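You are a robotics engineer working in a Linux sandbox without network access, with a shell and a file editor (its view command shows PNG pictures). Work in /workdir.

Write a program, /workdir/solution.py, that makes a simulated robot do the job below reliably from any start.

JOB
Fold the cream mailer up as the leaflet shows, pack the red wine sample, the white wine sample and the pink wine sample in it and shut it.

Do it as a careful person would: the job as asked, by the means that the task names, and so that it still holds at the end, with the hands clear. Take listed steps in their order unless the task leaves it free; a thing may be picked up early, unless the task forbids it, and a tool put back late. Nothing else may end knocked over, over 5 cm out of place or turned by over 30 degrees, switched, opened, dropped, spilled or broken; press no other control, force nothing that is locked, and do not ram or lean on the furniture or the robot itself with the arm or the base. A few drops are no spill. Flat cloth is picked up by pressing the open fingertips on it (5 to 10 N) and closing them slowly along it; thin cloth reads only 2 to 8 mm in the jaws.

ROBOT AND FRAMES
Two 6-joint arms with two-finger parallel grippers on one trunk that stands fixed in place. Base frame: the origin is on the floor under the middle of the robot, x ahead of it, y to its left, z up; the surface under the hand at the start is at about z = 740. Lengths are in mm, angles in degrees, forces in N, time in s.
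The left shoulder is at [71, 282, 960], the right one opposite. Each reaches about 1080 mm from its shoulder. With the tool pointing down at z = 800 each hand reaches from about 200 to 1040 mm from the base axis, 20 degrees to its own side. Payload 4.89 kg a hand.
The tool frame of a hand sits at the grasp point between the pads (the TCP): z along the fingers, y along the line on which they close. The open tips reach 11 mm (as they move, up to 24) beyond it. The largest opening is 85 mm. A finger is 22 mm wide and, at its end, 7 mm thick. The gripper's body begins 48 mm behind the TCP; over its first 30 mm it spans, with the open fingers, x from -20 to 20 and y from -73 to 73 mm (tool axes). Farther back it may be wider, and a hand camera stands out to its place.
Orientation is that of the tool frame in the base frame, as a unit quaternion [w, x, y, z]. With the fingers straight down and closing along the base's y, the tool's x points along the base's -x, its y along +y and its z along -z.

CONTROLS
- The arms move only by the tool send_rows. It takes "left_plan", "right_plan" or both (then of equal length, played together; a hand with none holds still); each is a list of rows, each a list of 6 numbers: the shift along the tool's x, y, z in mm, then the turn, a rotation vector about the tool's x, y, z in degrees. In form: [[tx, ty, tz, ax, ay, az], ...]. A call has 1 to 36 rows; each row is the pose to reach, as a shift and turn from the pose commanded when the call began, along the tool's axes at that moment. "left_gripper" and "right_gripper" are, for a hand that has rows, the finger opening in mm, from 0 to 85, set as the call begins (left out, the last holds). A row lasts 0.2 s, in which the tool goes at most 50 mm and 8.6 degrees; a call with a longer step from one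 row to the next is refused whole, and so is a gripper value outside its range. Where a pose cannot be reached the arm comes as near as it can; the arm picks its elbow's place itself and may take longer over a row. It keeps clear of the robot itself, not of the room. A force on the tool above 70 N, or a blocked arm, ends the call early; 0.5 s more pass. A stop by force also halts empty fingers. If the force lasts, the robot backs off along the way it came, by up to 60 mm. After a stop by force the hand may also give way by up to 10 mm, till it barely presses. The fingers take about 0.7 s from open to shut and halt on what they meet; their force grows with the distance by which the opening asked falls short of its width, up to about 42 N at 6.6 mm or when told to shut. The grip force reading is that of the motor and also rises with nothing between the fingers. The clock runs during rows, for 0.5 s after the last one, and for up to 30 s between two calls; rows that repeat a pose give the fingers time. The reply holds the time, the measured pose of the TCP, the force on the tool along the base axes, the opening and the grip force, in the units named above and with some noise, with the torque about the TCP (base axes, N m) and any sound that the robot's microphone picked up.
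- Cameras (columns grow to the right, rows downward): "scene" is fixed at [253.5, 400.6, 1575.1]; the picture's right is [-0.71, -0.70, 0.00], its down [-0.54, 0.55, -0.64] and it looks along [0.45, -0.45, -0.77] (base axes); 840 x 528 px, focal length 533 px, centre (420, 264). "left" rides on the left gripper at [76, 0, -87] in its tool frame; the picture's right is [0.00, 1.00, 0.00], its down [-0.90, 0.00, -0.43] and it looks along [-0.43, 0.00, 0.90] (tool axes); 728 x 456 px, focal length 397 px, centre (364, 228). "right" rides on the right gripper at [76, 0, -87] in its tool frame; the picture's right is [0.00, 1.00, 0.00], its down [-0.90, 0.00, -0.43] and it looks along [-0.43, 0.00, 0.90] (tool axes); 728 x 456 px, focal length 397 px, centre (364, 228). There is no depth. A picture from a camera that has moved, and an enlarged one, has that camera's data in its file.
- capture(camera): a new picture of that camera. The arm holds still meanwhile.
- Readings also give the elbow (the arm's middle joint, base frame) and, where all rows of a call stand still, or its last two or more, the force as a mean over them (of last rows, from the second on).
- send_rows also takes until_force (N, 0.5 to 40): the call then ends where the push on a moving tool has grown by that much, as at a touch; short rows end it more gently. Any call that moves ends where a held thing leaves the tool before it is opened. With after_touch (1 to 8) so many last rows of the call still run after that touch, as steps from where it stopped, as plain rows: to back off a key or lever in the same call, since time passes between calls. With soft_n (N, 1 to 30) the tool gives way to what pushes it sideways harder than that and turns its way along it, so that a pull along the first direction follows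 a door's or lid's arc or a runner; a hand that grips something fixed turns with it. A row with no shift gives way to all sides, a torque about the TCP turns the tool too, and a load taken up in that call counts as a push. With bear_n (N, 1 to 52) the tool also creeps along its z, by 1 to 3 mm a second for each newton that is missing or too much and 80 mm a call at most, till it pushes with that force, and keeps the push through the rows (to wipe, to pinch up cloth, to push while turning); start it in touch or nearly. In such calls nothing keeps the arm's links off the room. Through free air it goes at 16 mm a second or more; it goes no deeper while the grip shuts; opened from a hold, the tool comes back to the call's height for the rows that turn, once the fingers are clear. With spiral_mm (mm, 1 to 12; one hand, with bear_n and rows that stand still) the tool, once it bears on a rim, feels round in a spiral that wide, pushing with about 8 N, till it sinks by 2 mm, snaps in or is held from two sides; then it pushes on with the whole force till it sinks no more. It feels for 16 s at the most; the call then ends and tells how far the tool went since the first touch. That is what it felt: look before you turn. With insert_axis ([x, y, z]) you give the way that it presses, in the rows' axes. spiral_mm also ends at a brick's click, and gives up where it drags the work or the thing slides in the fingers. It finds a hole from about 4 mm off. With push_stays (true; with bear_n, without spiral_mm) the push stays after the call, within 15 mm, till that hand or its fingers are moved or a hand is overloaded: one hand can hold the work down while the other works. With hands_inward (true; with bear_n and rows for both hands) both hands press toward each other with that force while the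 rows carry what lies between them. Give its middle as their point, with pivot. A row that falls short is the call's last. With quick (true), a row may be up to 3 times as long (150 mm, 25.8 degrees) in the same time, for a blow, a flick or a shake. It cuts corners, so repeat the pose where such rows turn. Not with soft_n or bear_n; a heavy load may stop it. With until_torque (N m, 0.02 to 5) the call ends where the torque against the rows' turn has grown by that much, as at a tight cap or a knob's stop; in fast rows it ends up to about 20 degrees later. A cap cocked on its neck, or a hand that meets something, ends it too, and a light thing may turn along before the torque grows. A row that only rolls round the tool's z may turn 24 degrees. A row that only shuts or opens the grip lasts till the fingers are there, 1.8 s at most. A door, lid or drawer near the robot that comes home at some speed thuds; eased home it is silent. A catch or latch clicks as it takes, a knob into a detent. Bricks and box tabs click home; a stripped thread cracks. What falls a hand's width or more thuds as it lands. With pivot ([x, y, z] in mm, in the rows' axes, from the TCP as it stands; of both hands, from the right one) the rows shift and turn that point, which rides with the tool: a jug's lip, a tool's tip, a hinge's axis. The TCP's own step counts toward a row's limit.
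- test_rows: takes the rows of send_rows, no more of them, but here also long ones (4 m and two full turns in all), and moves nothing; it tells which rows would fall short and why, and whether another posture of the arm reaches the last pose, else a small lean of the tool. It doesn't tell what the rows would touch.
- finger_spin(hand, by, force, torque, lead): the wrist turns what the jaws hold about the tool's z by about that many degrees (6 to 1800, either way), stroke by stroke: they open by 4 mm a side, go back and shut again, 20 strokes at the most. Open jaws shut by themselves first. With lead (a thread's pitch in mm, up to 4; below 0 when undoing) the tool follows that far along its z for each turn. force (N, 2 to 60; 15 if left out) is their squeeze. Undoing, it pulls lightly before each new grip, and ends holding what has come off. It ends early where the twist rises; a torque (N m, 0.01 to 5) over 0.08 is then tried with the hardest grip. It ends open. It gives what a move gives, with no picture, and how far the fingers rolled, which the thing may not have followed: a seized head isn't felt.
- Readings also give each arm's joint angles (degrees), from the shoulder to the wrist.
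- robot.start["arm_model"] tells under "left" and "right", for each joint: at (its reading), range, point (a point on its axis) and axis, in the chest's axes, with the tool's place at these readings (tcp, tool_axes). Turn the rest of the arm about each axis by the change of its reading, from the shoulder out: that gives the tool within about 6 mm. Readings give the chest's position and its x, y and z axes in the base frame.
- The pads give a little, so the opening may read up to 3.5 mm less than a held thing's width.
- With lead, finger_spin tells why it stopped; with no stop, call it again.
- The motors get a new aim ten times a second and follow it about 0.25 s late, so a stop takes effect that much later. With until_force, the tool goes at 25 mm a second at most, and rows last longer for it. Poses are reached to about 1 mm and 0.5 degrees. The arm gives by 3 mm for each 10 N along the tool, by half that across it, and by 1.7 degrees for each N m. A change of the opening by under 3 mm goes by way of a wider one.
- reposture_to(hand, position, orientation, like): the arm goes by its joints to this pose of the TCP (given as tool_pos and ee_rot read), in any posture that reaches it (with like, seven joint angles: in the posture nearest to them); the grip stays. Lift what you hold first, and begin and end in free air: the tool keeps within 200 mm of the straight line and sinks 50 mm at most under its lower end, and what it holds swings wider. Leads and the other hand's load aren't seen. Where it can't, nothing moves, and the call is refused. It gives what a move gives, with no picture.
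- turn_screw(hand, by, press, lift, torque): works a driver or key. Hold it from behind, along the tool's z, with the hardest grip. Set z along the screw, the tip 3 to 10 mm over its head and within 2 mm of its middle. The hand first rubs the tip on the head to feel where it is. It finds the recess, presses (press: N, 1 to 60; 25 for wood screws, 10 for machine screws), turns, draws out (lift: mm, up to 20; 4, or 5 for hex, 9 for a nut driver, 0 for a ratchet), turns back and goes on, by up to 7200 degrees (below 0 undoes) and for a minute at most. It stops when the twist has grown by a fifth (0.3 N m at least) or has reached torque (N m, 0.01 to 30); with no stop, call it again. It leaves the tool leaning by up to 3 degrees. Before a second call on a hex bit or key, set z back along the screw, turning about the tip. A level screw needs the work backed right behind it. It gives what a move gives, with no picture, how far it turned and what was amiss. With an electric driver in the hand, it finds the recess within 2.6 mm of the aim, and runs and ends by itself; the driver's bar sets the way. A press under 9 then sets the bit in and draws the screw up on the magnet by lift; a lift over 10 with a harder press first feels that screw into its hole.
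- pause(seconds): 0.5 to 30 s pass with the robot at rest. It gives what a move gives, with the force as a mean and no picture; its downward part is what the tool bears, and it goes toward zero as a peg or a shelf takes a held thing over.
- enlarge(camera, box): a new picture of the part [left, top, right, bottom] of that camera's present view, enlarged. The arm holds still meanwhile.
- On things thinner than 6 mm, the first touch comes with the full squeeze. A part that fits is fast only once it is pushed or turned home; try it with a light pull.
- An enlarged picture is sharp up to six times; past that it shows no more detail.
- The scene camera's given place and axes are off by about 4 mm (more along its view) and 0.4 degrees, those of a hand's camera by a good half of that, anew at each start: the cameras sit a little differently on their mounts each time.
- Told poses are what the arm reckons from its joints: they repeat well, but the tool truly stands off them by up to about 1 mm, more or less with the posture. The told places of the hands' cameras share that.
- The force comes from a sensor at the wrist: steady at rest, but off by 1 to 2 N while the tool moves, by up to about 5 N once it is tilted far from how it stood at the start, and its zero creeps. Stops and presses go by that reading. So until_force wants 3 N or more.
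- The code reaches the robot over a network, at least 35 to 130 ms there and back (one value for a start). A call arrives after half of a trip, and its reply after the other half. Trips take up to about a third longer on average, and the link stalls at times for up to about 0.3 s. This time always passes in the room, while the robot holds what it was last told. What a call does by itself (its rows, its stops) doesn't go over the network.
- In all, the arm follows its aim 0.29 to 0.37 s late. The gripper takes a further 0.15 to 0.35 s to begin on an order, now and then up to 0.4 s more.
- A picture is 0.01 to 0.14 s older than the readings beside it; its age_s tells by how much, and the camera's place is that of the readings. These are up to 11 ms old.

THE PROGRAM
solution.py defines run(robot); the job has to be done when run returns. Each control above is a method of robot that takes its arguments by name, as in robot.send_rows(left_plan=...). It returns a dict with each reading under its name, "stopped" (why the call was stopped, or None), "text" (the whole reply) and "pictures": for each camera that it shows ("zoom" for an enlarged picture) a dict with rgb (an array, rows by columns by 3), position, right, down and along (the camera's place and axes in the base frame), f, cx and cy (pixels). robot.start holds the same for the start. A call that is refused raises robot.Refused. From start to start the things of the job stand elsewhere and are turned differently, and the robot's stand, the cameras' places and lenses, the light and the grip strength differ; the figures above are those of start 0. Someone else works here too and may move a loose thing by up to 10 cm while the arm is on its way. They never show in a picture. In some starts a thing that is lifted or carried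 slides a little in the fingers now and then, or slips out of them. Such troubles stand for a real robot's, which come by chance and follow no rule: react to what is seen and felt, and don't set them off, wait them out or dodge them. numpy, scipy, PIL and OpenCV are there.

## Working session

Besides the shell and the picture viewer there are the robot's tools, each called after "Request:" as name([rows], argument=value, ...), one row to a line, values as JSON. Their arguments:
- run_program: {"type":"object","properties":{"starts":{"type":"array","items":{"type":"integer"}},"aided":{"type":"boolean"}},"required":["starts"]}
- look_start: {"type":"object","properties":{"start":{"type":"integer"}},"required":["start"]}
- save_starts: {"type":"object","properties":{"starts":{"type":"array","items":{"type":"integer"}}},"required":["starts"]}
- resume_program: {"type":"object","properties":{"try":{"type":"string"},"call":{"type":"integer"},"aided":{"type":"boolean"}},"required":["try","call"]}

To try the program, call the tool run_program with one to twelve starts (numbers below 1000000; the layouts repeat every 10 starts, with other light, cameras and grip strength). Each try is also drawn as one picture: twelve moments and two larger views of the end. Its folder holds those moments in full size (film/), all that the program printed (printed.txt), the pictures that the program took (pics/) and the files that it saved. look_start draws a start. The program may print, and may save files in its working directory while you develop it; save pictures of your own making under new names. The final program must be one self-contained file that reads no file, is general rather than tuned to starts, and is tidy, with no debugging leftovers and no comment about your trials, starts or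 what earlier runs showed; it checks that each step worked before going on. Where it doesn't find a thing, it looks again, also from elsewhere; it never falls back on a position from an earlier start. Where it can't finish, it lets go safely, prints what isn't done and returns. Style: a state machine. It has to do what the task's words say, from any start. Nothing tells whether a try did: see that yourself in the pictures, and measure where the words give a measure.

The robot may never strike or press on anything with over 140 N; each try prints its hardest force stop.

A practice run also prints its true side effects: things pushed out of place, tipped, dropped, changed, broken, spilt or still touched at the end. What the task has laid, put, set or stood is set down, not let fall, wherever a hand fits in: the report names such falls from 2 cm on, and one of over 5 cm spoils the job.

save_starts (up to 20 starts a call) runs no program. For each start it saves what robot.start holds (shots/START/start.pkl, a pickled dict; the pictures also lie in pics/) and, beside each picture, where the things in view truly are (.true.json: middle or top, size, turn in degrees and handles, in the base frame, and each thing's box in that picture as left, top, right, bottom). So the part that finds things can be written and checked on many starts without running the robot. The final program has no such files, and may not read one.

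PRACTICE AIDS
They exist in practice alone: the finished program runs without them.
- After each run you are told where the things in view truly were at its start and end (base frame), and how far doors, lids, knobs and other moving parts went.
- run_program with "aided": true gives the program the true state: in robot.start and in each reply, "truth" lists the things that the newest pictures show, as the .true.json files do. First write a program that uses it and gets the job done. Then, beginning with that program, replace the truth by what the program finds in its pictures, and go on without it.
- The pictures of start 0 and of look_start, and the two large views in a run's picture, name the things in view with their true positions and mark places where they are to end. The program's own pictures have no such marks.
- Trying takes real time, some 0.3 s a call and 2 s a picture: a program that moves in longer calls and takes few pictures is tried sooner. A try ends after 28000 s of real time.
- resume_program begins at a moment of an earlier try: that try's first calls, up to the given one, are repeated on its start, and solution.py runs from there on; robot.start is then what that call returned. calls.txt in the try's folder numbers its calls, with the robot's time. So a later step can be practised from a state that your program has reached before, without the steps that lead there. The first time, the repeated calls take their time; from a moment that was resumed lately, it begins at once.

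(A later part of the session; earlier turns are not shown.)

```bash
cd /workdir/dev; cat eyes.py bench.py
```

```text
# ---------------------------------------------------------------- what the things look like

HALF_WIDTH, HALF_LENGTH, WALL = 58.5, 103.2, 65.2   # creases of the mailer's floor; height of a wall
SKIN = 1.5                                          # half the card's thickness


class Shape:
    """Flat convex sheets, each given as {name: (parent, outline)}; its first edge is the crease to its parent."""

    def __init__(self, sheets, skin):
        self.skin, self.creases, self.borders = skin, {}, []
        rim, outward, owner, moved_by = [], [], [], []
        for index, (name, (parent, outline)) in enumerate(sheets.items()):
            corners = np.c_[outline, np.full(len(outline), skin)]
            normals = []
            for a, b in zip(corners, np.roll(corners, -1, axis=0)):
                normal = unit(np.cross(b - a, Z))
                normals.append(normal * np.sign(normal @ (a - corners.mean(0))))
                count = max(1, round(np.linalg.norm(b - a) / 6))
                rim += [a + (b - a) * (k + 0.5) / count for k in range(count)]
                outward += normals[-1:] * count
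                owner += [index] * count
                moved_by += [(name if len(normals) > 1 else '', parent or '')] * count
            self.creases[name] = parent, corners[0], np.cross(Z, normals[0])
            self.borders.append((np.array(normals), np.sum(normals * corners, axis=1)))
        self.rim, self.outward, self.owner, self.moved_by = map(np.array, (rim, outward, owner, moved_by))


def mailer_shape():
    """The flat blank: u across it, v from the front wall toward the lid."""
    def across(*half):
        return [(-half[0][0], half[0][1]), *half, *[(-u, v) for u, v in half[:0:-1]]]

    def strip(u0, v0, u1, v1):
        return [(u0, -v0), (u0, v0), (u1, v1), (u1, -v1)]
    sheets = {'floor': (None, across((HALF_LENGTH, -HALF_WIDTH), (HALF_LENGTH, HALF_WIDTH))),
              'front wall': ('floor', across((100, -HALF_WIDTH), (100, -123.7))),
              'back wall': ('floor', across((100, HALF_WIDTH), (100, 123.7))),
              'lid': ('back wall', across((93, 123.7), (93, 237))),
              'tuck flap': ('lid', across((88.5, 237), (88.5, 279), (82, 292), (69, 297.5)))}
    ear = [(100, 122), (100, 61.5), (151, 61.5), (155, 66), (155, 106), (130, 120)]
    wing = [(92, 231), (92, 126), (101, 127), (111, 131), (121, 138), (141, 161), (149, 174), (149, 211)]
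    for side, name in NAME.items():
        for part, parent, outline in (('front ear', 'front wall', np.multiply(ear, (1, -1))),
                                      ('back ear', 'back wall', ear),
                                      ('wing', 'lid', wing),
                                      ('outer wall', 'floor', strip(HALF_LENGTH, 60, 168.3, 60)),
                                      ('wall top', f'{name} outer wall', strip(168.3, 56.7, 175.1, 56.7)),
                                      ('inner wall', f'{name} wall top', strip(175.1, 56.4, 239, 53.5))):
            sheets[f'{name} {part}'] = parent, np.multiply(outline, (side, 1))
    return Shape(sheets, SKIN)


MAILER = mailer_shape()
BOTTLE = Shape({'body': (None, [(-22, -47.5), (22, -47.5), (22.5, 15), (18.5, 24), (9, 28.5), (-9, 28.5), (-18.5, 24), (-22.5, 15)]),
                'cap': ('body', [(-5, 28.5), (5, 28.5), (6.5, 46.5), (-6.5, 46.5)])}, 8.5)


class Thing:
    """A shape somewhere on the table, with its creases bent by these angles."""

    def __init__(self, shape, place, angles=()):
        self.shape, self.place, self.angles = shape, place, dict(angles)
        frames = {}
        for name, (parent, point, axis) in shape.creases.items():
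            frames[name] = frames[parent] if parent else place
            if self.angles.get(name):
                rotation = turn(axis, self.angles[name])
                frames[name] = frames[name] @ pose(point - rotation @ point, rotation)
        self.frames = np.array(list(frames.values()))

    def changed(self, move=(0, 0, 0), angles=()):
        """The thing after a move (x, y, turn) and with some other angles."""
        place = pose(self.place[:3, 3] + (move[0], move[1], 0), turn(Z, move[2]) @ self.place[:3, :3])
        return Thing(self.shape, place, {**self.angles, **dict(angles)})

    def rim(self, step=0):
        frames = self.frames[self.shape.owner]
        return np.einsum('nij,nj->ni', frames[:, :3, :3], self.shape.rim + step) + frames[:, :3, 3]

    def distance(self, origin, rays):
        """How far each ray goes till it meets the thing."""
        nearest = np.full(len(rays), np.inf)
        for frame, (normals, limits) in zip(self.frames, self.shape.borders):
            start, ways = apply(inv(frame), origin), rays @ frame[:3, :3]
            far = (self.shape.skin - start[2]) / np.where(abs(ways[:, 2]) < 1e-6, 1e-6, ways[:, 2])
            hit = (far > 0) & ((start + far[:, None] * ways) @ normals.T <= limits).all(1)
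            nearest[hit] = np.minimum(nearest, far)[hit]
        return nearest


# ---------------------------------------------------------------- finding them in pictures

class View:
    """A picture of a hand's camera. The table is green; card and bottles are warm; the hand's own fingers are left out."""

    def __init__(self, side, picture, tool, gap):
        self.side = side
        self.camera = self.told = pose(picture['position'], axes(picture['along'], picture['right']))
        self.focal, self.centre = picture['f'], vec(picture['cx'], picture['cy']) - 0.5
        self.rgb = cv2.GaussianBlur(np.asarray(picture['rgb'], np.float32), (0, 0), 0.9)
        self.clear = np.ones(self.rgb.shape[:2], np.float32)
        for way in (-1, 1):
            for link in (((0, -2), (0, 14), (45, -2), (45, 20)), ((38, -2), (45, 34), (85, -gap / 2), (85, 30))):
                corners = [(x, way * (gap / 2 + y), tip_length(gap) + 1 - back) for x in (-13, 13) for back, y in link]
                cv2.fillConvexPoly(self.clear, cv2.convexHull(np.int32(self.project(apply(tool, corners)))), 0)
        red, green, blue = cv2.split(self.rgb)
        self.green = self.clear * np.clip(0.5 + (0.89 * green - red) / (0.12 * green + 4), 0, 1) * (blue < green)
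        self.warm = self.clear * (red > 0.92 * green) * (red - 0.75 * green > 11)
        reddish = (red > 1.27 * green + 4) & (blue > 0.72 * green)
        yellow = (blue < 0.62 * green - 4) & (red < 1.27 * green)
        self.wine = self.warm * (reddish | yellow)

    def project(self, points):
        local = apply(inv(self.camera), points)
        return self.centre + self.focal * local[..., :2] / np.maximum(local[..., 2:], 10)

    def rays(self, pixels):
        ways = np.c_[pixels - self.centre, np.full(len(pixels), self.focal)] @ self.camera[:3, :3].T
        return ways / np.linalg.norm(ways, axis=1, keepdims=True)

    @staticmethod
    def sample(layer, pixels):
        """The layer's values at these pixels; 0 outside the picture."""
        return ndimage.map_coordinates(layer, np.moveaxis(pixels[..., ::-1], -1, 0), order=1)


class Trace:
    """Where a view should show the rim of a thing, or some points of it."""

    def __init__(self, view, thing, some=slice(None)):
        self.view, shape = view, thing.shape
        self.points = thing.rim()[some]
        pixels = view.project(self.points)
        towards = lambda step: view.project(thing.rim(step)[some]) - pixels
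        normals = towards(np.cross(Z, shape.outward))[:, ::-1] * (1, -1)
        normals *= (np.sign(np.sum(normals * towards(shape.outward), axis=1)) / (np.hypot(*normals.T) + 1e-9))[:, None]
        self.normals = normals
        self.pixels = pixels + normals * abs(np.sum(normals * towards(shape.skin * Z), axis=1))[:, None]
        eye = view.camera[:3, 3]
        self.depth = np.linalg.norm(self.points - eye, axis=1)
        framed = (abs(pixels - view.centre) < view.centre - 4).all(1)
        self.seen = framed & (thing.distance(eye, view.rays(pixels)) > self.depth - 4)
        self.outline = self.seen.copy()
        for step in (0.7, 5):
            self.outline[self.outline] = np.isinf(thing.distance(eye, view.rays((self.pixels + step * normals)[self.outline])))

    def across(self, layer, steps):
        return self.view.sample(layer, self.pixels[:, None] + np.asarray(steps)[:, None] * self.normals[:, None])

    def edges(self, reach):
        """Which points of the outline have a step from warm to green within reach, and how far out it lies."""
        steps = np.arange(-reach - 4, reach + 5)
        green, warm = self.across(self.view.green, steps), self.across(self.view.warm, steps)
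        rise = np.maximum(green[:, 3:-1] - green[:, 1:-3], 0)
        merit = rise[:, 2:-2] * warm[:, :-8] * green[:, 7:-1] / (1 + (steps[4:-4] / reach) ** 2)
        weights = np.take_along_axis(rise, merit.argmax(1)[:, None] + np.arange(5), axis=1)
        offsets = steps[4:-4][merit.argmax(1)] + weights @ np.arange(-2, 3) / (weights.sum(1) + 1e-6)
        return self.outline & (merit.max(1) > 0.15), offsets

    def contrast(self):
        """For each point, from 0 to 1, how clearly the colour changes right there; NaN where it is hidden."""
        tones = np.log(12 + np.array([self.across(layer, np.arange(-2, 3)) for layer in cv2.split(self.view.rgb)]))
        change = np.linalg.norm(tones[..., 2:] - tones[..., :-2], axis=0).max(1)
        return np.where(self.seen & (self.across(self.view.clear, [0])[:, 0] > 0.5), np.minimum(change / 0.3, 1), np.nan)


def support(thing, views, slack=1.6, doubt=1):
    """How well the views bear the thing's outline out, to within `slack` mm; under 20 it isn't there."""
    total = 0
    for view in views:
        trace = Trace(view, thing)
        found, offsets = trace.edges(round(5 + 2 * slack))
        close = found & (abs(offsets - 0.7) < 1.3 + slack * view.focal / trace.depth)
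        wrong = trace.outline & ~close & (found | (trace.across(view.green, [-3 - 2 * slack])[:, 0] > 0.5))
        total += close.sum() - doubt * wrong.sum()
    return total


def search(thing, views, span, step, turns):
    """The best of all moves on a grid: warm just inside the outline, green just outside."""
    line = np.arange(-span, span + 1, step)
    shifts = np.stack(np.meshgrid(line, line, 0), axis=-1).reshape(-1, 1, 3)
    middle, score = thing.place[:3, 3], np.zeros((len(turns), len(shifts)))
    for k, angle in enumerate(turns):
        for view in views:
            trace = Trace(view, thing.changed((0, 0, angle)))
            chosen = np.flatnonzero(trace.outline)[::1 + step // 5]
            pixels, depth = trace.pixels[chosen], trace.depth[chosen, None]
            aside = trace.normals[chosen] * 0.7 * step * view.focal / depth
            inner, outer = (view.project(view.camera[:3, 3] + depth * view.rays(pixels + s * aside) + shifts) for s in (-1, 1))
            score[k] += (view.sample(view.warm, inner) * view.sample(view.green, outer) - 0.5 * view.sample(view.green, inner)).sum(1)
    k, best = np.unravel_index(score.argmax(), score.shape)
    return thing.changed((*shifts[best, 0, :2], turns[k]))


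def scan(thing, views, name, angles):
    """The thing with this crease at that angle which puts the part's rim on the clearest edges."""
    def clarity(guess):
        return sum(np.nansum(Trace(view, guess, (thing.shape.moved_by == name).any(1)).contrast() - 0.4) for view in views)
    return max((thing.changed(angles={name: angle}) for angle in angles), key=clarity)


def fit(thing, views, free=(), mounts=None):
    """Moves the thing, and bends its free creases, till its outline lies on the edges in the views.

    Its unknowns: x, y, turn, the pixels by which blur swells the outline, the creases and, with mounts (a dict
    in which they are noted), how each camera sits on its hand."""
    sides = list(NAME) if mounts is not None else []
    spread = np.r_[30, 30, 8, 1, [6] * len(free), [2.5, 2.5, 2.5, 0.25, 0.25, 0.25] * len(sides)]

    def varied(change):
        for side, c in zip(sides, change[4 + len(free):].reshape(-1, 6)):
            mounts[side] = pose(c[:3], Rotation.from_rotvec(c[3:], degrees=True).as_matrix())
            for view in views:
                if view.side == side:
                    view.camera = view.told @ mounts[side]
        return thing.changed(change, {name: thing.angles.get(name, 0) + c for name, c in zip(free, change[4:])})

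    def misfit(change, marks):
        rim = varied(change).rim()
        gaps = [np.sum((view.project(rim[found]) - goal) * normals, axis=1) for view, found, goal, normals in marks]
        return np.r_[np.concatenate(gaps) + change[3], 2 * change / spread]
    change = np.zeros(len(spread))
    for reach in (20, 12, 7, 4, 3):
        marks = []
        for view in views:
            trace = Trace(view, varied(change))
            found, offsets = trace.edges(reach)
            goal = view.project(trace.points) + offsets[:, None] * trace.normals
            marks.append((view, found, goal[found], trace.normals[found]))
        change = least_squares(misfit, change, args=(marks,), loss='cauchy', f_scale=reach / 3, x_scale=spread, max_nfev=6).x
    return varied(change)


class Chart:
    """A level plane as the views show it, in cells; the whole table, unless a place and a size are given."""

    def __init__(self, views, height=0, place=pose((850, 0, TABLE)), size=(450, 800), cell=4):
        self.views, self.cell = views, cell
        self.points = apply(place, np.mgrid[-size[0]:size[0]:cell, -size[1]:size[1]:cell, height:height + 1][..., 0].transpose(1, 2, 0))

    def layer(self, name):
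        return np.max([view.sample(getattr(view, name), view.project(self.points)) for view in self.views], axis=0)

    def share(self, name, outer, inner=-1):
        """For each cell, which share of the ring round it is of this colour."""
        reach = outer // self.cell
        radius = np.hypot(*np.mgrid[-reach:reach + 1, -reach:reach + 1]) * self.cell
        ring = np.float32((radius > inner) & (radius <= outer))
        return cv2.filter2D(self.layer(name), -1, ring / ring.sum(), borderType=cv2.BORDER_CONSTANT)


def table_edge(views, y):
    """The x at which the green begins, near this y."""
    x, y = np.meshgrid(np.arange(450.0, 800.0), np.arange(y - 450, y + 450, 6), indexing='ij')
    points = np.stack([x, y, np.full(x.shape, TABLE)], axis=-1)
    rise = sum(np.diff(view.sample(view.green, view.project(points)), axis=0).sum(1) for view in views)
    return x[ndimage.gaussian_filter1d(rise, 1.5).argmax(), 0] + 0.5


def wine_of(bottle, views):
    """Tells a bottle by its colour beside the white of its label."""
    def colour(view, spots):
        pixels = view.project(apply(bottle.place, [(u, v, 16) for u, v in spots]))
        return np.median([view.sample(layer, pixels) for layer in cv2.split(view.rgb)], axis=1) + 1
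    shoulder = [(u, v) for u in range(-12, 13, 3) for v in (17, 20, 23)] + [(u, v) for u in (-20, 20) for v in range(-42, 15, 4)]
    label = [(u, v) for u in range(-12, 13, 3) for v in range(-36, 8, 4)]
    view = max(views, key=lambda view: view.sample(view.wine, view.project(apply(bottle.place, [(*p, 16) for p in shoulder]))).sum())
    red, green, blue = colour(view, shoulder)
    if blue < 0.7 * green:
        return 'white'
    if red > 1.2 * green:
        return 'red' if red > 2.5 * green or red < 0.58 * colour(view, label)[0] else 'pink'


def find_bottles(views, edge):
    """The bottles that lie on the table in these views, by their wine."""
    chart, bottles = Chart(views, 12), {}
    score = chart.share('wine', 40) * (chart.share('green', 80, 60) + 0.1) * (chart.points[..., 0] > edge + 15)
    for _ in range(6):
        if score.max() < 0.03:
            break
        middle = chart.points.reshape(-1, 3)[score.argmax()]
        score[np.linalg.norm(chart.points - middle, axis=-1) < 55] = 0
        bottle = search(Thing(BOTTLE, pose((*middle[:2], TABLE))), views, 36, 4, range(0, 360, 12))
        ways = [fit(Thing(BOTTLE, bottle.place @ way), views) for way in (np.eye(4), pose((0, -18, 0), turn(Z, 180)))]
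        bottle = max(ways, key=lambda way: support(way, views))
        if support(bottle, views) >= 16 and wine_of(bottle, views):
            bottles.setdefault(wine_of(bottle, views), bottle)
    return bottles


def bottle_face(across, along, margin=0):
    return (abs(across) < 22.5 + margin) & (along > -47.5 - margin) & (along < 26 + margin - np.maximum(abs(across) - 12, 0))


def bottles_in(mailer, views):
    """The bottles that lie in the open box, by their wine: each shows as a frame of its colour round a label."""
    chart, bottles = Chart(views, 19, mailer.place, (94, 57), 1), {}
    wine, looks = 0, 1e-3
    for view in views:
        ways = chart.points - view.camera[:3, 3]
        free = mailer.distance(view.camera[:3, 3], ways.reshape(-1, 3)).reshape(ways.shape[:2]) > 1
        wine, looks = wine + free * view.sample(view.wine, view.project(chart.points)), looks + free
    wine, stencils = np.float32(wine / looks), {}
    for angle in range(0, 360, 4):
        across, along = np.tensordot(turn(Z, -angle)[:2, :2], np.mgrid[-54:55, -54:55], 1)
        label = (abs(across) < 18) & (abs(along + 14) < 27)
        frame = bottle_face(across, along) & ~label
        stencils[angle] = frame / frame.sum() - 0.6 * label / label.sum()
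    for _ in range(3):
        scores = {angle: cv2.filter2D(wine, -1, stencil, borderType=cv2.BORDER_CONSTANT) for angle, stencil in stencils.items()}
        angle = max(scores, key=lambda angle: scores[angle].max())
        if scores[angle].max() < 0.25:
            break
        bottle = Thing(BOTTLE, pose(chart.points.reshape(-1, 3)[scores[angle].argmax()] - 16 * Z, turn(Z, angle) @ mailer.place[:3, :3]))
        wine[bottle_face(*apply(inv(bottle.place), chart.points).transpose(2, 0, 1)[:2], 5)] = 0
        if wine_of(bottle, views):
            bottles.setdefault(wine_of(bottle, views), bottle)
    return bottles


# ---------------------------------------------------------------- the work place

# Parts that don't stand out against the table, and the angles at which they are looked for.
SCANNED = {'front wall': range(0, 80, 3), 'ear': range(0, 100, 3), 'wing': (0, 4, 8, *range(78, 100, 2)), 'lid': range(0, 104, 2)}


def tilted(elevation, heading):
    """A way of pointing: `elevation` below level, `heading` from +v toward -u."""
    return vec(-sind(heading) * cosd(elevation), cosd(heading) * cosd(elevation), -sind(elevation))


class Bench:
    """The arms, and what is known of the table. Places on the mailer are (u, v, height) from the middle of its floor."""

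    def __init__(self, robot):
        self.arms = Arms(robot)
        self.mounts = {side: np.eye(4) for side in NAME}
        self.mailer = self.edge = self.room = None
        self.bottles, self.expected = {}, {}
        self.views = []

    @property
    def box(self):
        return self.mailer.place

    def at(self, side, point, z, x, gap=0, corner=(0, 0)):
        """The tool pose that puts the fingertips at a point of the box; written for the right hand."""
        mirror = vec(side, 1, 1)
        rotation = axes(mirror * z, mirror * x)
        tip = vec(corner[0], side * corner[1], tip_length(gap))
        return self.box @ pose(mirror * point - rotation @ tip, rotation)

    def touch(self, side, point, way, z, x):
        """The pose in which the shut fingers' leading corner is at `point` when they push along `way`."""
        along = axes(z, x).T @ unit(way)
        return self.at(side, point, z, x, 0, np.clip(3 * along[:2], -1, 1) * (11, 7))

    def squared(self, x):
        return pose((x, self.box[1, 3], TABLE), turn(Z, -90))

    def clear_of(self, side, *where):
        """Like `at`, but as if the mailer lay square and near, however it is turned."""
        return self.squared(min(self.box[0, 3], 770)) @ inv(self.box) @ self.at(side, *where)

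    def watching(self, side, shift=0):
        return self.clear_of(side, vec(190 + shift, -30 - shift, 310 + shift), tilted(72, 66), tilted(0, 246))

    def view(self, side):
        a = self.arms
        picture = a.robot.capture(camera=NAME[side])['pictures'][NAME[side]]
        view = View(side, picture, a.measured(side), a.gap(side))
        view.camera = view.told @ self.mounts[side]
        return view

    def overview(self, shift=0):
        """Pictures of the whole table, with the hands turned this way and that."""
        views = []
        for x, y, elevation, roll in ((680, 360, 78, 30), (680, 200, 66, -30), (750, 200, 90, -60)):
            facing = axes(tilted(elevation, -90), -X)
            self.arms.play({side: [pose((x - shift, -side * (y + shift), TABLE + 360), turn(Z, side * roll) @ facing)]
                            for side in NAME}, {side: 0 for side in NAME}, rest=1)
            views += [self.view(side) for side in NAME]
        return views

    def locate(self, views, expected):
        """The mailer as the views show it: its creases may be as expected, as they were, or between."""
        before = self.mailer.angles
        guesses = [self.mailer.changed(angles={name: share * angle + (1 - share) * before.get(name, 0)
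                                               for name, angle in expected.items()}) for share in (1, 0.5, 0)[:1 + 2 * bool(expected)]]
        guesses.append(search(guesses[0], views, 120, 12, range(-30, 31, 5)))
        free = [name for name, angle in guesses[0].angles.items() if angle > 10 and name.endswith(('wall', 'flap'))]
        found = max((fit(guess, views, free) for guess in guesses), key=lambda found: support(found, views))
        for name in expected:
            for part, angles in SCANNED.items():
                if name.endswith(part):
                    found = scan(found, views, name, angles)
        return found

    def observe(self, sides=(LEFT, RIGHT)):
        """Takes these hands up to look at the mailer; failing that, from farther off."""
        for shift in (0, 50):
            self.arms.play({side: [self.watching(side, shift)] for side in sides}, {side: 0 for side in sides}, rest=1)
            self.views = [self.view(side) for side in sides]
            found = self.locate(self.views, self.expected)
            if support(found, self.views) >= 20:
                self.mailer, self.expected = found, {}
                return
        raise Setback('the mailer is not to be seen')

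    def fold(self, expected, action, *arguments):
        """Does what should leave the creases at these angles, and looks at what came of it."""
        self.expected = expected
        action(*arguments)
        self.observe()

    def confirm(self, *sides):
        """A last look from where the hands are, just before they touch the mailer."""
        require(support(self.mailer, [self.view(side) for side in sides], 3.5, 2) >= 0, 'the mailer has been moved')

    def angle(self, name, side=None):
        return self.mailer.angles.get(f'{NAME[side]} {name}' if side else name, 0)

    def withdraw(self):
        """Sets down what is carried, lets go of the card and takes both hands up."""
        a = self.arms
        if a.carrying and a.gap(a.carrying) > 30:
            side, a.carrying = a.carrying, None
            a.move(side, [a.shifted(side, (TABLE + 12 - a.aim[side][2, 3]) * Z)], until_force=6)
            a.move(side, [a.aim[side]], grip=56, rest=3)
        a.carrying = None
        for side in list(a.pressing):
            a.unpress(side)
        for side in NAME:
            if a.aim[side][2, 3] < TABLE + 290:
                if 1.5 < a.gap(side) < 30:
                    a.move(side, [a.aim[side]], grip=34, rest=3)
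                a.move(side, [a.aim[side] @ pose((0, 0, -80))], speed=25, strict=False)
                x, _, z = a.aim[side][:3, 3]
                a.move(side, [a.shifted(side, (np.clip(x, 520, 820) - x, 0, max(0, TABLE + 300 - z)))], speed=25, strict=False)
```

```bash
cd /workdir/dev; cat pk.py lid.py job.py
```

```text
# ---------------------------------------------------------------- the bottles

WINES = ('red', 'white', 'pink')
BERTH = 62.0                                        # how far from the middle the two outer bottles lie in the box
BODY = -9.0                                         # middle of a bottle's body, from the middle of its length
UPRIGHT_GRASPS = ((12, 0), (16, 0), (21, 0))        # (lean, skew); these fit into the box
FAR_GRASPS = [(lean, skew) for lean in (15, 25, 35, 45) for skew in (0, 15, -15, 30, -30)]


def grasp(bottle, end, lean, skew=0, height=0):
    """The tool pose on a lying bottle; the camera is toward this end, and the hand leans that way."""
    z = vec(0, -end * sind(lean), -cosd(lean))
    return bottle @ pose((0, BODY, 0), turn(Z, skew)) @ pose((height + 3 + 11 * sind(lean)) * Z - tip_length(46) * z, axes(z, end * Y))


class Packing(Bench):
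    def hand_for(self, wine):
        return LEFT if self.bottles[wine].place[1, 3] > self.box[1, 3] else RIGHT

    def choose_grasp(self, side, bottle, grasps):
        """The first of these grasps that the hand reaches with its camera toward the robot, or None."""
        homeward = unit(vec(60, -side * 420, TABLE) - bottle[:3, 3]) @ bottle[:3, 1]
        ends = [end for end in sorted((1, -1), key=lambda end: -end * homeward) if end * homeward > -0.3]
        for lean, skew in grasps:
            for end in ends:
                if self.arms.reaches(side, [grasp(bottle, end, lean, skew, height) for height in (100, -5)]):
                    return end, lean, skew

    def pick(self, side, wine, grasps):
        """Takes the bottle up, after a look from above and another from close by; gives the grasp."""
        a = self.arms
        for _ in range(3):
            bottle = self.bottles[wine].place
            hold = self.choose_grasp(side, bottle, grasps)
            require(hold, f'the {wine} wine is out of reach')
            over = lambda height: grasp(bottle, *hold, height)
            if a.aim[side][2, 3] > TABLE + 200:
                a.move(side, [self.beside(side, 300)])
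            for height in (100, 28):
                a.move(side, [over(height)], grip=85 if hold[2] else 66, rest=1)
                seen = find_bottles([self.view(side)], self.edge).get(wine)
                if not seen:
                    del self.bottles[wine]
                    raise Setback(f'the {wine} wine is not where it was')
                self.bottles[wine] = seen
                shift, turned = apart(seen.place, bottle)
                if shift > 15 or turned > 10:
                    a.move(side, [over(100)])
                    break
                bottle = seen.place
            else:
                a.move(side, [over(22)])
                require(not a.move(side, [over(0)], until_force=8), f'the fingers met something beside the {wine} wine')
                a.move(side, [over(0)], grip=0)
                require(41 < a.gap(side) < 50, f'the {wine} wine is not in the fingers')
                a.carrying = side
                del self.bottles[wine]
                a.move(side, [over(22)], speed=12)
                return hold[:2]
        raise Setback(f'the {wine} wine keeps moving')

    def release(self, side, low):
        a = self.arms
        a.move(side, [low], speed=4, rest=1)
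        a.carrying = None
        a.move(side, [low], grip=50, rest=3)

    def beside(self, side, height):
        return self.clear_of(side, vec(300, 0, height), tilted(78, 0), -Y)

    def off_lane(self, points, lane):
        """How far these points lie outside the lane, where card and hands come low while the box is folded."""
        u, v = lane - points[..., 1], points[..., 0] - self.edge - OVERHANG
        return abs(u) - np.where(u > 0, np.interp(v, (260, 400), (343, 200)), np.interp(v, (60, 100, 190, 300), (330, 305, 305, 200)))

    def free_spot(self, wine, lane, taken):
        """The nearest place on the bottle's side of the lane where it lies free and is easy to reach, or None."""
        points, clear = self.room
        middle = self.bottles[wine].place[:3, 3]
        side = LEFT if middle[1] > lane else RIGHT
        spots = points[clear & (self.off_lane(points - 48 * X, lane) > 35) & (side * (lane - points[..., 1]) > 0)
                       & (np.hypot(points[..., 0] - 60, points[..., 1] + side * 420) < 870) & (points[..., 0] > self.edge + 80)]
        for obstacle, room in [(taken, 70)] + [(bottle.rim(), 85) for other, bottle in self.bottles.items() if other != wine]:
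            spots = spots[KDTree(obstacle[:, :2]).query(spots[:, :2])[0] > room]
        return min(spots, key=lambda spot: np.linalg.norm(spot - middle), default=None)

    def move_aside(self, wine, lane, taken):
        """Carries a bottle low over the table to a free place beside the lane."""
        a, side = self.arms, LEFT if self.bottles[wine].place[1, 3] > lane else RIGHT
        spot = self.free_spot(wine, lane, taken)
        require(spot is not None, f'there is no free place for the {wine} wine')
        end, lean = self.pick(side, wine, FAR_GRASPS)
        lying = pose(spot, turn(Z, 90 * end))
        a.move(side, [grasp(lying, end, lean, 0, 22), grasp(lying, end, lean, 0, 10)], speed=30)
        self.release(side, grasp(lying, end, lean, 0, -0.5))
        self.bottles[wine] = Thing(BOTTLE, lying)
        a.move(side, [a.shifted(side, 120 * Z), self.beside(side, 300)])

    def slid(self, side, bottle):
        """How far the carried bottle is from where it should be, along its length."""
        views = [self.view(side)]
        seen = fit(search(Thing(BOTTLE, bottle), views, 20, 4, [0]), views)
        return (inv(bottle) @ seen.place)[1, 3] if support(seen, views) >= 10 else 0

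    def lay(self, side, end, lean, way):
        """Takes the carried bottle round the lid and over a side wall, lays it down and pushes it this way to its berth."""
        a = self.arms
        lying = lambda u, height: self.box @ pose((u, 4, 3 + height), turn(Z, 90 + 90 * end))
        there = apply(inv(self.box), a.aim[side][:3, 3])
        wide = pose(self.box[:3, 0] * side * max(0, 260 - side * there[0])) @ a.aim[side]
        a.move(side, [wide, grasp(lying(side * 240, 22), end, lean)], speed=35, rest=1)
        slid = self.slid(side, lying(side * 240, 22))
        self.confirm(-side)
        over = lambda u, height: grasp(lying(u, height) @ pose((0, -slid, 0)), end, lean)
        a.move(side, [over(side * 185, 82), over(26 * way, 82), over(26 * way, 26)], speed=35)
        require(not a.move(side, [over(26 * way, 5)], until_force=8), 'something lies in the berth')
        self.release(side, over(26 * way, -0.5))
        a.move(side, [over(26 * way, 26)], speed=12)
        if way:
            self.nudge(side, lying(26 * way, 0), way)
        self.leave_box(side)

    def in_box(self, side, u, v, height):
        return self.at(side, vec(side * u, v, height), tilted(78, 0), -Y)

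    def enter_box(self, side):
        self.arms.move(side, [self.in_box(side, side * 150, -5, 200), self.in_box(side, 0, -5, 100)], grip=0, rest=1)
        self.confirm(-side)

    def leave_box(self, side):
        self.arms.move(side, [self.in_box(side, 0, -5, 100), self.in_box(side, side * 150, -5, 200)])

    def nudge(self, side, bottle, way):
        """Lowers the shut fingers beside a bottle in the box and pushes it this way to its berth."""
        a = self.arms
        u, v, _ = apply(inv(self.box) @ bottle, (0, BODY, 0))
        a.move(side, [self.in_box(side, u - way * 42, v, 30)], grip=0, speed=25, rest=2)
        require(not a.move(side, [self.in_box(side, u - way * 42, v, 8)], until_force=8), 'the fingers came down on a bottle')
        a.move(side, [self.in_box(side, way * (BERTH - 35), v, 8)], speed=8, rest=1)
        a.move(side, [self.in_box(side, way * (BERTH - 44), v, 8), self.in_box(side, way * (BERTH - 44), v, 40)], speed=15)

    def drag(self, side, bottle, shift, degrees=0):
        """Bears on a bottle with the shut fingers, leaning away from the nearest side wall, and slides it."""
        a = self.arms
        start = apply(bottle, (0, BODY, 17))
        u = apply(inv(self.box), start)[0]
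        z = self.box[:3, 0] * np.interp(u, (-130, -100, -60, 60, 100, 130), (0.3, 0, -0.3, 0.3, 0, -0.3)) - Z
        def finger(share, height):
            rotation = turn(Z, (share - 0.5) * degrees) @ axes(z, -self.box[:3, 1])
            return pose(start + share * shift + height * Z - tip_length(0) * rotation[:, 2], rotation)
        a.move(side, [finger(0, 90), finger(0, 26)], grip=0)
        require(a.move(side, [finger(0, -6)], until_force=4), 'the bottle was not felt under the fingers')
        level = (apply(a.measured(side), tip_length(0) * Z) - start)[2] - 2.5
        a.move(side, [finger(0, level)] * 2 + [finger(1, level)], speed=6, rest=1)
        a.move(side, [finger(1, 90)], speed=25)

    def crowding(self, wine):
        """The shift that makes room for the fingers beside a bottle on the table; None if there is room."""
        bottle = self.bottles[wine].place
        near = [self.mailer.rim()] + [other.rim() for name, other in self.bottles.items() if name != wine]
        across, along, height = apply(inv(bottle), np.vstack(near)).T
        close = (abs(along - BODY) < 40) & (abs(across) < np.interp(height, (20, 65), (46, 80))) & (6 < height) & (height < 100)
        if close.any():
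            return bottle[:3, 0] * -60 * np.sign(across[close].sum())


# ---------------------------------------------------------------- the lid

LID = 113.3
HOLD, STRADDLE = 28, 36                             # the fingers lead the lid this far from the flap's crease, and this far apart
TUCKED = 111                                        # the flap is bent this far on its way into the box
ENTERED = 18                                        # with the lid no farther open, the flap is behind the front wall


class Shutting(Bench):
    def opening(self):
        """How far the lid stands open."""
        return 180 - self.angle('back wall') - self.angle('lid')

    def on_lid(self, opening, along, inward, u=0.0):
        """A point that rides with the lid, when that stands open by this angle."""
        lean = self.angle('back wall')
        return vec(u, HALF_WIDTH + WALL * cosd(lean) - along * cosd(opening) - inward * sind(opening),
                   SKIN + WALL * sind(lean) + along * sind(opening) - inward * cosd(opening))

    def on_flap(self, opening, fold, along, outward, u=0.0):
        return self.on_lid(opening, LID + along * cosd(fold) + outward * sind(fold), along * sind(fold) - outward * cosd(fold), u)

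    def on_flap_edge(self, side, along, gap=3, give=0, fold=0):
        """The fingers astride the tuck flap, their tips this far from its crease."""
        point = lambda *where: self.on_flap(self.opening() - give, fold, *where)
        return self.at(side, point(along, 0, 10 + along / 2), (point(0, 0) - point(1, 0)) * cosd(30) - X * sind(30), X, gap)

    def off_lid(self, side, fold=0):
        """The way from over the tuck flap out to the side."""
        clear = self.on_flap_edge(side, 90, 45, 0, fold)
        return [clear, pose(self.box[:3, 0] * side * 100 + 30 * Z) @ clear]

    def hold_lid(self, side):
        a = self.arms
        a.move(side, self.off_lid(side)[::-1], grip=45)
        self.confirm(-side)
        a.move(side, [self.on_flap_edge(side, 20)])
        a.move(side, [a.aim[side]], grip=0)
        require(1 < a.gap(side) < 6, 'the tuck flap is not in the fingers')

    def wing(self, side):
        """Bends a wing so far that it springs back square to the lid, which the other hand holds."""
        a = self.arms

        def push(angle, radius=43, along=68):
            out, inward = swing(angle, radius) - (0, SKIN)
            heading = 90 + np.interp(angle, (0, 60, 150), (12, 0, -18))
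            return self.touch(side, self.on_lid(self.opening(), along, inward, 92 + out), vec(-sind(angle), -cosd(angle), 0),
                              tilted(35, heading), -Y)
        self.hold_lid(-side)
        a.move(side, [push(-20, 150, 120), push(-20, 100), push(-20)], grip=0)
        a.move(side, [push(t) for t in [*range(0, 161, 10), 168]], speed=12, rest=1)
        a.move(side, [push(t) for t in (150, 125, 100, 75)] + [push(70, 90), self.at(side, vec(250, -20, 200), tilted(50, 90), -Y)], speed=25)
        a.move(-side, [a.aim[-side]], grip=45, rest=2)
        a.move(-side, self.off_lid(-side))

    def backstop(self, room=1.0, u=25, height=48):
        """The right fingertips behind the back wall."""
        return self.touch(RIGHT, vec(u, HALF_WIDTH + 2 + 48 * cosd(self.angle('back wall')) + room, height), -Y, tilted(30, 115), -Y)

    def back_box(self):
        self.arms.move(RIGHT, [self.backstop(25, 190, 90), self.backstop(14)], grip=0)
        self.arms.move(RIGHT, [self.backstop()], speed=6)

    def crease_flap(self):
        """Bends the tuck flap forward, while the other hand keeps the box from sliding back."""
        a = self.arms
        hold = lambda fold, give: self.on_flap_edge(LEFT, 20, 3, give, fold)
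        self.hold_lid(LEFT)
        self.back_box()
        a.move(LEFT, [hold(t, min(t, 7)) for t in range(5, 96, 5)], speed=20, rest=1)
        a.move(LEFT, [hold(t, (t - 48) / 6.5) for t in (85, 72, 60, 50)], speed=20)
        a.move(LEFT, [a.aim[LEFT]], grip=35, rest=2)
        a.play({LEFT: self.off_lid(LEFT, 50), RIGHT: [self.backstop(14), self.backstop(25, 190, 90)]})

    def astride(self, opening, fold, room=0):
        """The left hand over the lid's corner: one fingertip on the outside of the flap, the other behind the lid."""
        z = tilted(min(opening + 90 - fold / 2, np.interp(opening, (80, 96), (95, 75))), 0)
        return self.at(LEFT, self.on_flap(opening, fold, HOLD, SKIN + room), z, X, STRADDLE, (0, STRADDLE / 2))

    def on_top(self, opening, elevation):
        """The left hand with its farther fingertip on the lid."""
        point = self.on_lid(opening, LID - HOLD, -SKIN)
        return self.at(LEFT, point, tilted(elevation, 0), X, STRADDLE, (0, -STRADDLE / 2 - 7 * (elevation > 90 + opening)))

    def close_lid(self):
        """Bends the flap in, leads the lid down till the flap is behind the front wall, and presses it home."""
        a = self.arms
        opening, fold = self.opening(), self.angle('tuck flap')
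        start = self.astride(opening, fold, 14) if opening > ENTERED else self.on_top(ENTERED, 95)
        a.move(LEFT, [pose(50 * Z) @ start], grip=STRADDLE)
        self.confirm(RIGHT)
        self.back_box()
        a.move(LEFT, [start])
        if opening > ENTERED:
            lower = max(opening - 17, 40)
            a.move(LEFT, [self.astride(opening + (lower - opening) * share, fold + (TUCKED - fold) * share)
                          for share in np.linspace(0.04, 1, 6)], speed=12)
            a.move(LEFT, [self.astride(t, TUCKED) for t in np.linspace(lower, ENTERED, 10)[1:]], speed=8)
            a.move(LEFT, [self.on_top(ENTERED, elevation) for elevation in (65, 80, 95)], speed=8)
        a.move(LEFT, [self.on_top(t, 100) for t in (14, 10, 6, 2, -2)], speed=4, rest=3)
        a.move(LEFT, [a.shifted(LEFT, 12 * Z)], speed=4)
        a.play({LEFT: [a.shifted(LEFT, 60 * Z), a.shifted(LEFT, 120 * Z)], RIGHT: [self.backstop(14), self.backstop(25, 190, 90)]})


# ---------------------------------------------------------------- the state machine

class Job(Placing, Folding, Packing, Shutting):
    """Each state does one step, checks it and names the next state. After a setback the same state is tried again."""

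    def __init__(self, robot):
        super().__init__(robot)
        self.visits = Counter()
        self.lane = None
        self.berths = []

    def survey(self):
        views = self.overview(25 * ((self.visits['survey'] - 1) % 3))
        blank = search(Thing(MAILER, pose((800, 0, TABLE))), views[:2], 300, 20, range(0, 360, 6))
        blank = fit(search(blank, views, 24, 8, range(-6, 7, 3)), views, mounts=self.mounts)
        require(support(blank, views) > 100 and min(support(blank, [view]) for view in views) > -5, 'the flat mailer is not to be seen')
        self.mailer, self.edge = blank, table_edge(views, 0)
        chart = Chart(views)
        self.room = chart.points, chart.share('green', 64) > 0.97
        self.bottles.update(find_bottles(views, self.edge))
        return 'make_room'

    def goal(self, inward=OVERHANG):
        return pose((self.edge + inward, self.lane, TABLE), turn(Z, -90))

    def find_missing(self, wines):
        """Looks over the table for bottles whose place isn't known; failing that, from elsewhere."""
        for shift in (0, 40, -30):
            if set(wines) <= set(self.bottles):
                return
            self.bottles.update(find_bottles(self.overview(shift), self.edge))
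        require(set(wines) <= set(self.bottles), 'a wine sample is not to be seen')

    def make_room(self):
        """Chooses the lane in which the box is folded, and takes out of the way what lies there."""
        def in_lane(lane):
            return [wine for wine, bottle in self.bottles.items() if self.off_lane(bottle.rim(), lane).min() < 0]

        def cost(lane):
            return sum(1 if self.free_spot(wine, lane, self.mailer.rim()) is not None else 9 for wine in in_lane(lane))
        self.find_missing(WINES)
        if self.lane is None:
            self.lane = min(range(-60, 61, 10), key=lambda lane: (cost(lane), abs(lane - self.box[1, 3] / 4)))
        swept = self.swept(self.goal())
        for wine, bottle in list(self.bottles.items()):
            if wine in in_lane(self.lane) or KDTree(swept[:, :2]).query(bottle.rim()[:, :2])[0].min() < 12:
                self.move_aside(wine, self.lane, swept)
        return 'place_blank'

    def place_blank(self):
        goal = self.goal()
        for _ in range(9):
            self.observe()
            shift, turned = apart(self.box, goal)
            if shift < 20 and turned < 1.5 and self.overhangs():
                return 'raise_back_wall'
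            if self.can_pull(goal):
                self.pull_blank(goal)
            elif turned > 12:
                self.turn_blank((-90 - heading_of(self.box) + 180) % 360 - 180)
            else:
                self.shove(self.squared(max(self.box[0, 3] + 8, goal[0, 3] + 15)))
        raise Setback("the blank does not come to the table's edge")

    def keep_overhang(self):
        if not self.overhangs():
            self.shove(self.squared(self.edge + OVERHANG))
            self.observe()
            require(self.overhangs(), "the mailer does not come back to the table's edge")

    def raise_back_wall(self):
        if self.angle('back wall') < 50:
            self.keep_overhang()
            if self.angle('back wall') < 15:
                self.loosen_back()
            self.fold({'back wall': 65}, self.back_wall)
        require(self.angle('back wall') > 50, 'the back wall does not stand')
        return 'raise_front_wall'

    def raise_front_wall(self):
        if self.angle('front wall') < 50:
            self.keep_overhang()
            self.fold({'front wall': 69}, self.front_wall)
        require(self.angle('front wall') > 50, 'the front wall does not stand')
        return 'fold_ears'

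    def fold_ears(self):
        for side in NAME:
            folded = lambda: min(self.angle('front ear', side), self.angle('back ear', side)) > 60
            if not folded():
                self.keep_overhang()
                self.fold(sided(side, {'front ear': 82, 'back ear': 82}), self.ears, side)
            require(folded(), f'a {NAME[side]} ear is not folded in')
        self.keep_overhang()
        return 'raise_outer_walls'

    def raise_outer_walls(self):
        for side in (RIGHT, LEFT):
            if self.angle('outer wall', side) < 35:
                self.fold(sided(side, {'outer wall': 45}), self.outer_wall, side)
            require(self.angle('outer wall', side) > 35, f'the {NAME[side]} outer wall does not stand')
        return 'roll_inner_walls'

    def roll_inner_walls(self):
        """One hand rolls a wall while the other holds the box: first by the far ears, then by the wall that is made."""
        a = self.arms
        unmade = lambda: [side for side in NAME if self.angle('outer wall', side) < 75]
        for side in set(NAME) - set(unmade()):
            self.grasp_wall(side)
        if len(unmade()) == 2:
            self.stand_walls(RIGHT)
            self.roll_wall(LEFT)
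            self.lock_wall(LEFT)
            a.move(RIGHT, [a.shifted(RIGHT, 80 * Z), self.at(RIGHT, vec(190, -10, 190), -Z, X - Y)])
        for side in unmade():
            self.observe(sides=[side])
            self.roll_wall(side)
            self.lock_wall(side)
        self.carry_box(self.goal(np.clip(730 - self.edge, 60, 85)))
        return 'seat_tabs'

    def seat_tabs(self):
        self.seat_walls()
        self.observe()
        require(min(self.angle('outer wall', side) for side in NAME) > 84, 'a side wall has come undone')
        return 'fetch_bottle'

    def next_berth(self):
        """To which side of the box the next bottle goes: the first away from where the second comes in, the last in the middle."""
        if self.berths:
            return -sum(self.berths)
        return -self.hand_for(WINES[1]) if WINES[1] in self.bottles else RIGHT

    def fetch_bottle(self):
        wine = WINES[len(self.berths)]
        if wine in bottles_in(self.mailer, self.views):
            return 'stow_bottle'
        if wine not in self.bottles:
            self.find_missing([wine])
            self.observe()
        side, bottle, shift = self.hand_for(wine), self.bottles[wine].place, self.crowding(wine)
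        if shift is not None:
            self.arms.move(side, [self.beside(side, 300)])
            self.drag(side, self.bottles.pop(wine).place, shift)
            self.arms.move(side, [self.beside(side, 300)])
        elif self.choose_grasp(side, bottle, UPRIGHT_GRASPS):
            self.lay(side, *self.pick(side, wine, UPRIGHT_GRASPS), self.next_berth())
        else:
            self.move_aside(wine, self.box[1, 3], self.mailer.rim())
        self.observe()
        return 'fetch_bottle'

    def stow_bottle(self):
        """Sees that the bottle leaves room for the next ones, the wings and the flap, and pushes it there if not."""
        seen = bottles_in(self.mailer, self.views).get(WINES[len(self.berths)])
        if not seen:
            return 'fetch_bottle'
        lying = inv(self.box) @ seen.place
        u, v, skew = *lying[:2, 3], (heading_of(lying) + 90) % 180 - 90
        way = -sum(self.berths) if self.berths else int(np.copysign(1, u))
        side = RIGHT if u < 0 else LEFT
        if v < -4 or abs(skew) > 25 or way * u < 15 * abs(way):
            self.enter_box(side)
            self.drag(side, seen.place, self.box[:3, :3] @ vec(40 * way - u, 4 - v, 0), np.clip(-skew, -35, 35))
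        elif way and (abs(u) < BERTH - 8 or abs(skew) > 12):
            self.enter_box(side)
            self.nudge(side, seen.place, way)
        else:
            self.berths.append(way)
            return 'fetch_bottle' if len(self.berths) < len(WINES) else 'fold_wings'
        self.leave_box(side)
        self.observe()
        return 'stow_bottle'

    def fold_wings(self):
        for side in NAME:
            if self.angle('wing', side) < 75:
                self.fold(sided(side, {'wing': 87}), self.wing, side)
            require(self.angle('wing', side) > 75, f'the {NAME[side]} wing is not folded in')
        return 'fold_tuck_flap'

    def fold_tuck_flap(self):
        if self.angle('tuck flap') < 30:
            self.fold({'tuck flap': 48}, self.crease_flap)
        require(self.angle('tuck flap') > 30, 'the tuck flap is not folded')
        return 'shut_lid'

    def shut_lid(self):
        if self.opening() > 3:
            self.fold({'lid': 180 - self.angle('back wall'), 'tuck flap': 82}, self.close_lid)
        require(self.opening() <= 3, 'the lid does not stay shut')
        return None

    def run(self, state='survey'):
        recover = False
        while state:
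            self.visits[state] += 1
            if self.visits[state] > (20 if 'bottle' in state else 6):
                return self.give_up(state)
            try:
                if recover:
                    self.withdraw()
                    if state != 'survey':
                        self.observe()
                state, recover = getattr(self, state)(), False
            except (Setback, self.arms.robot.Refused) as setback:
                print(f'{state}: {setback}')
                recover = True
        print('The mailer is folded, packed and shut.')

    def give_up(self, state):
        print(f"Not done: {state.replace('_', ' ')}, and the steps after it.")
        try:
            self.withdraw()
        except (Setback, self.arms.robot.Refused) as setback:
            print(f'The hands are not clear: {setback}')


def run(robot):
    Job(robot).run()
```

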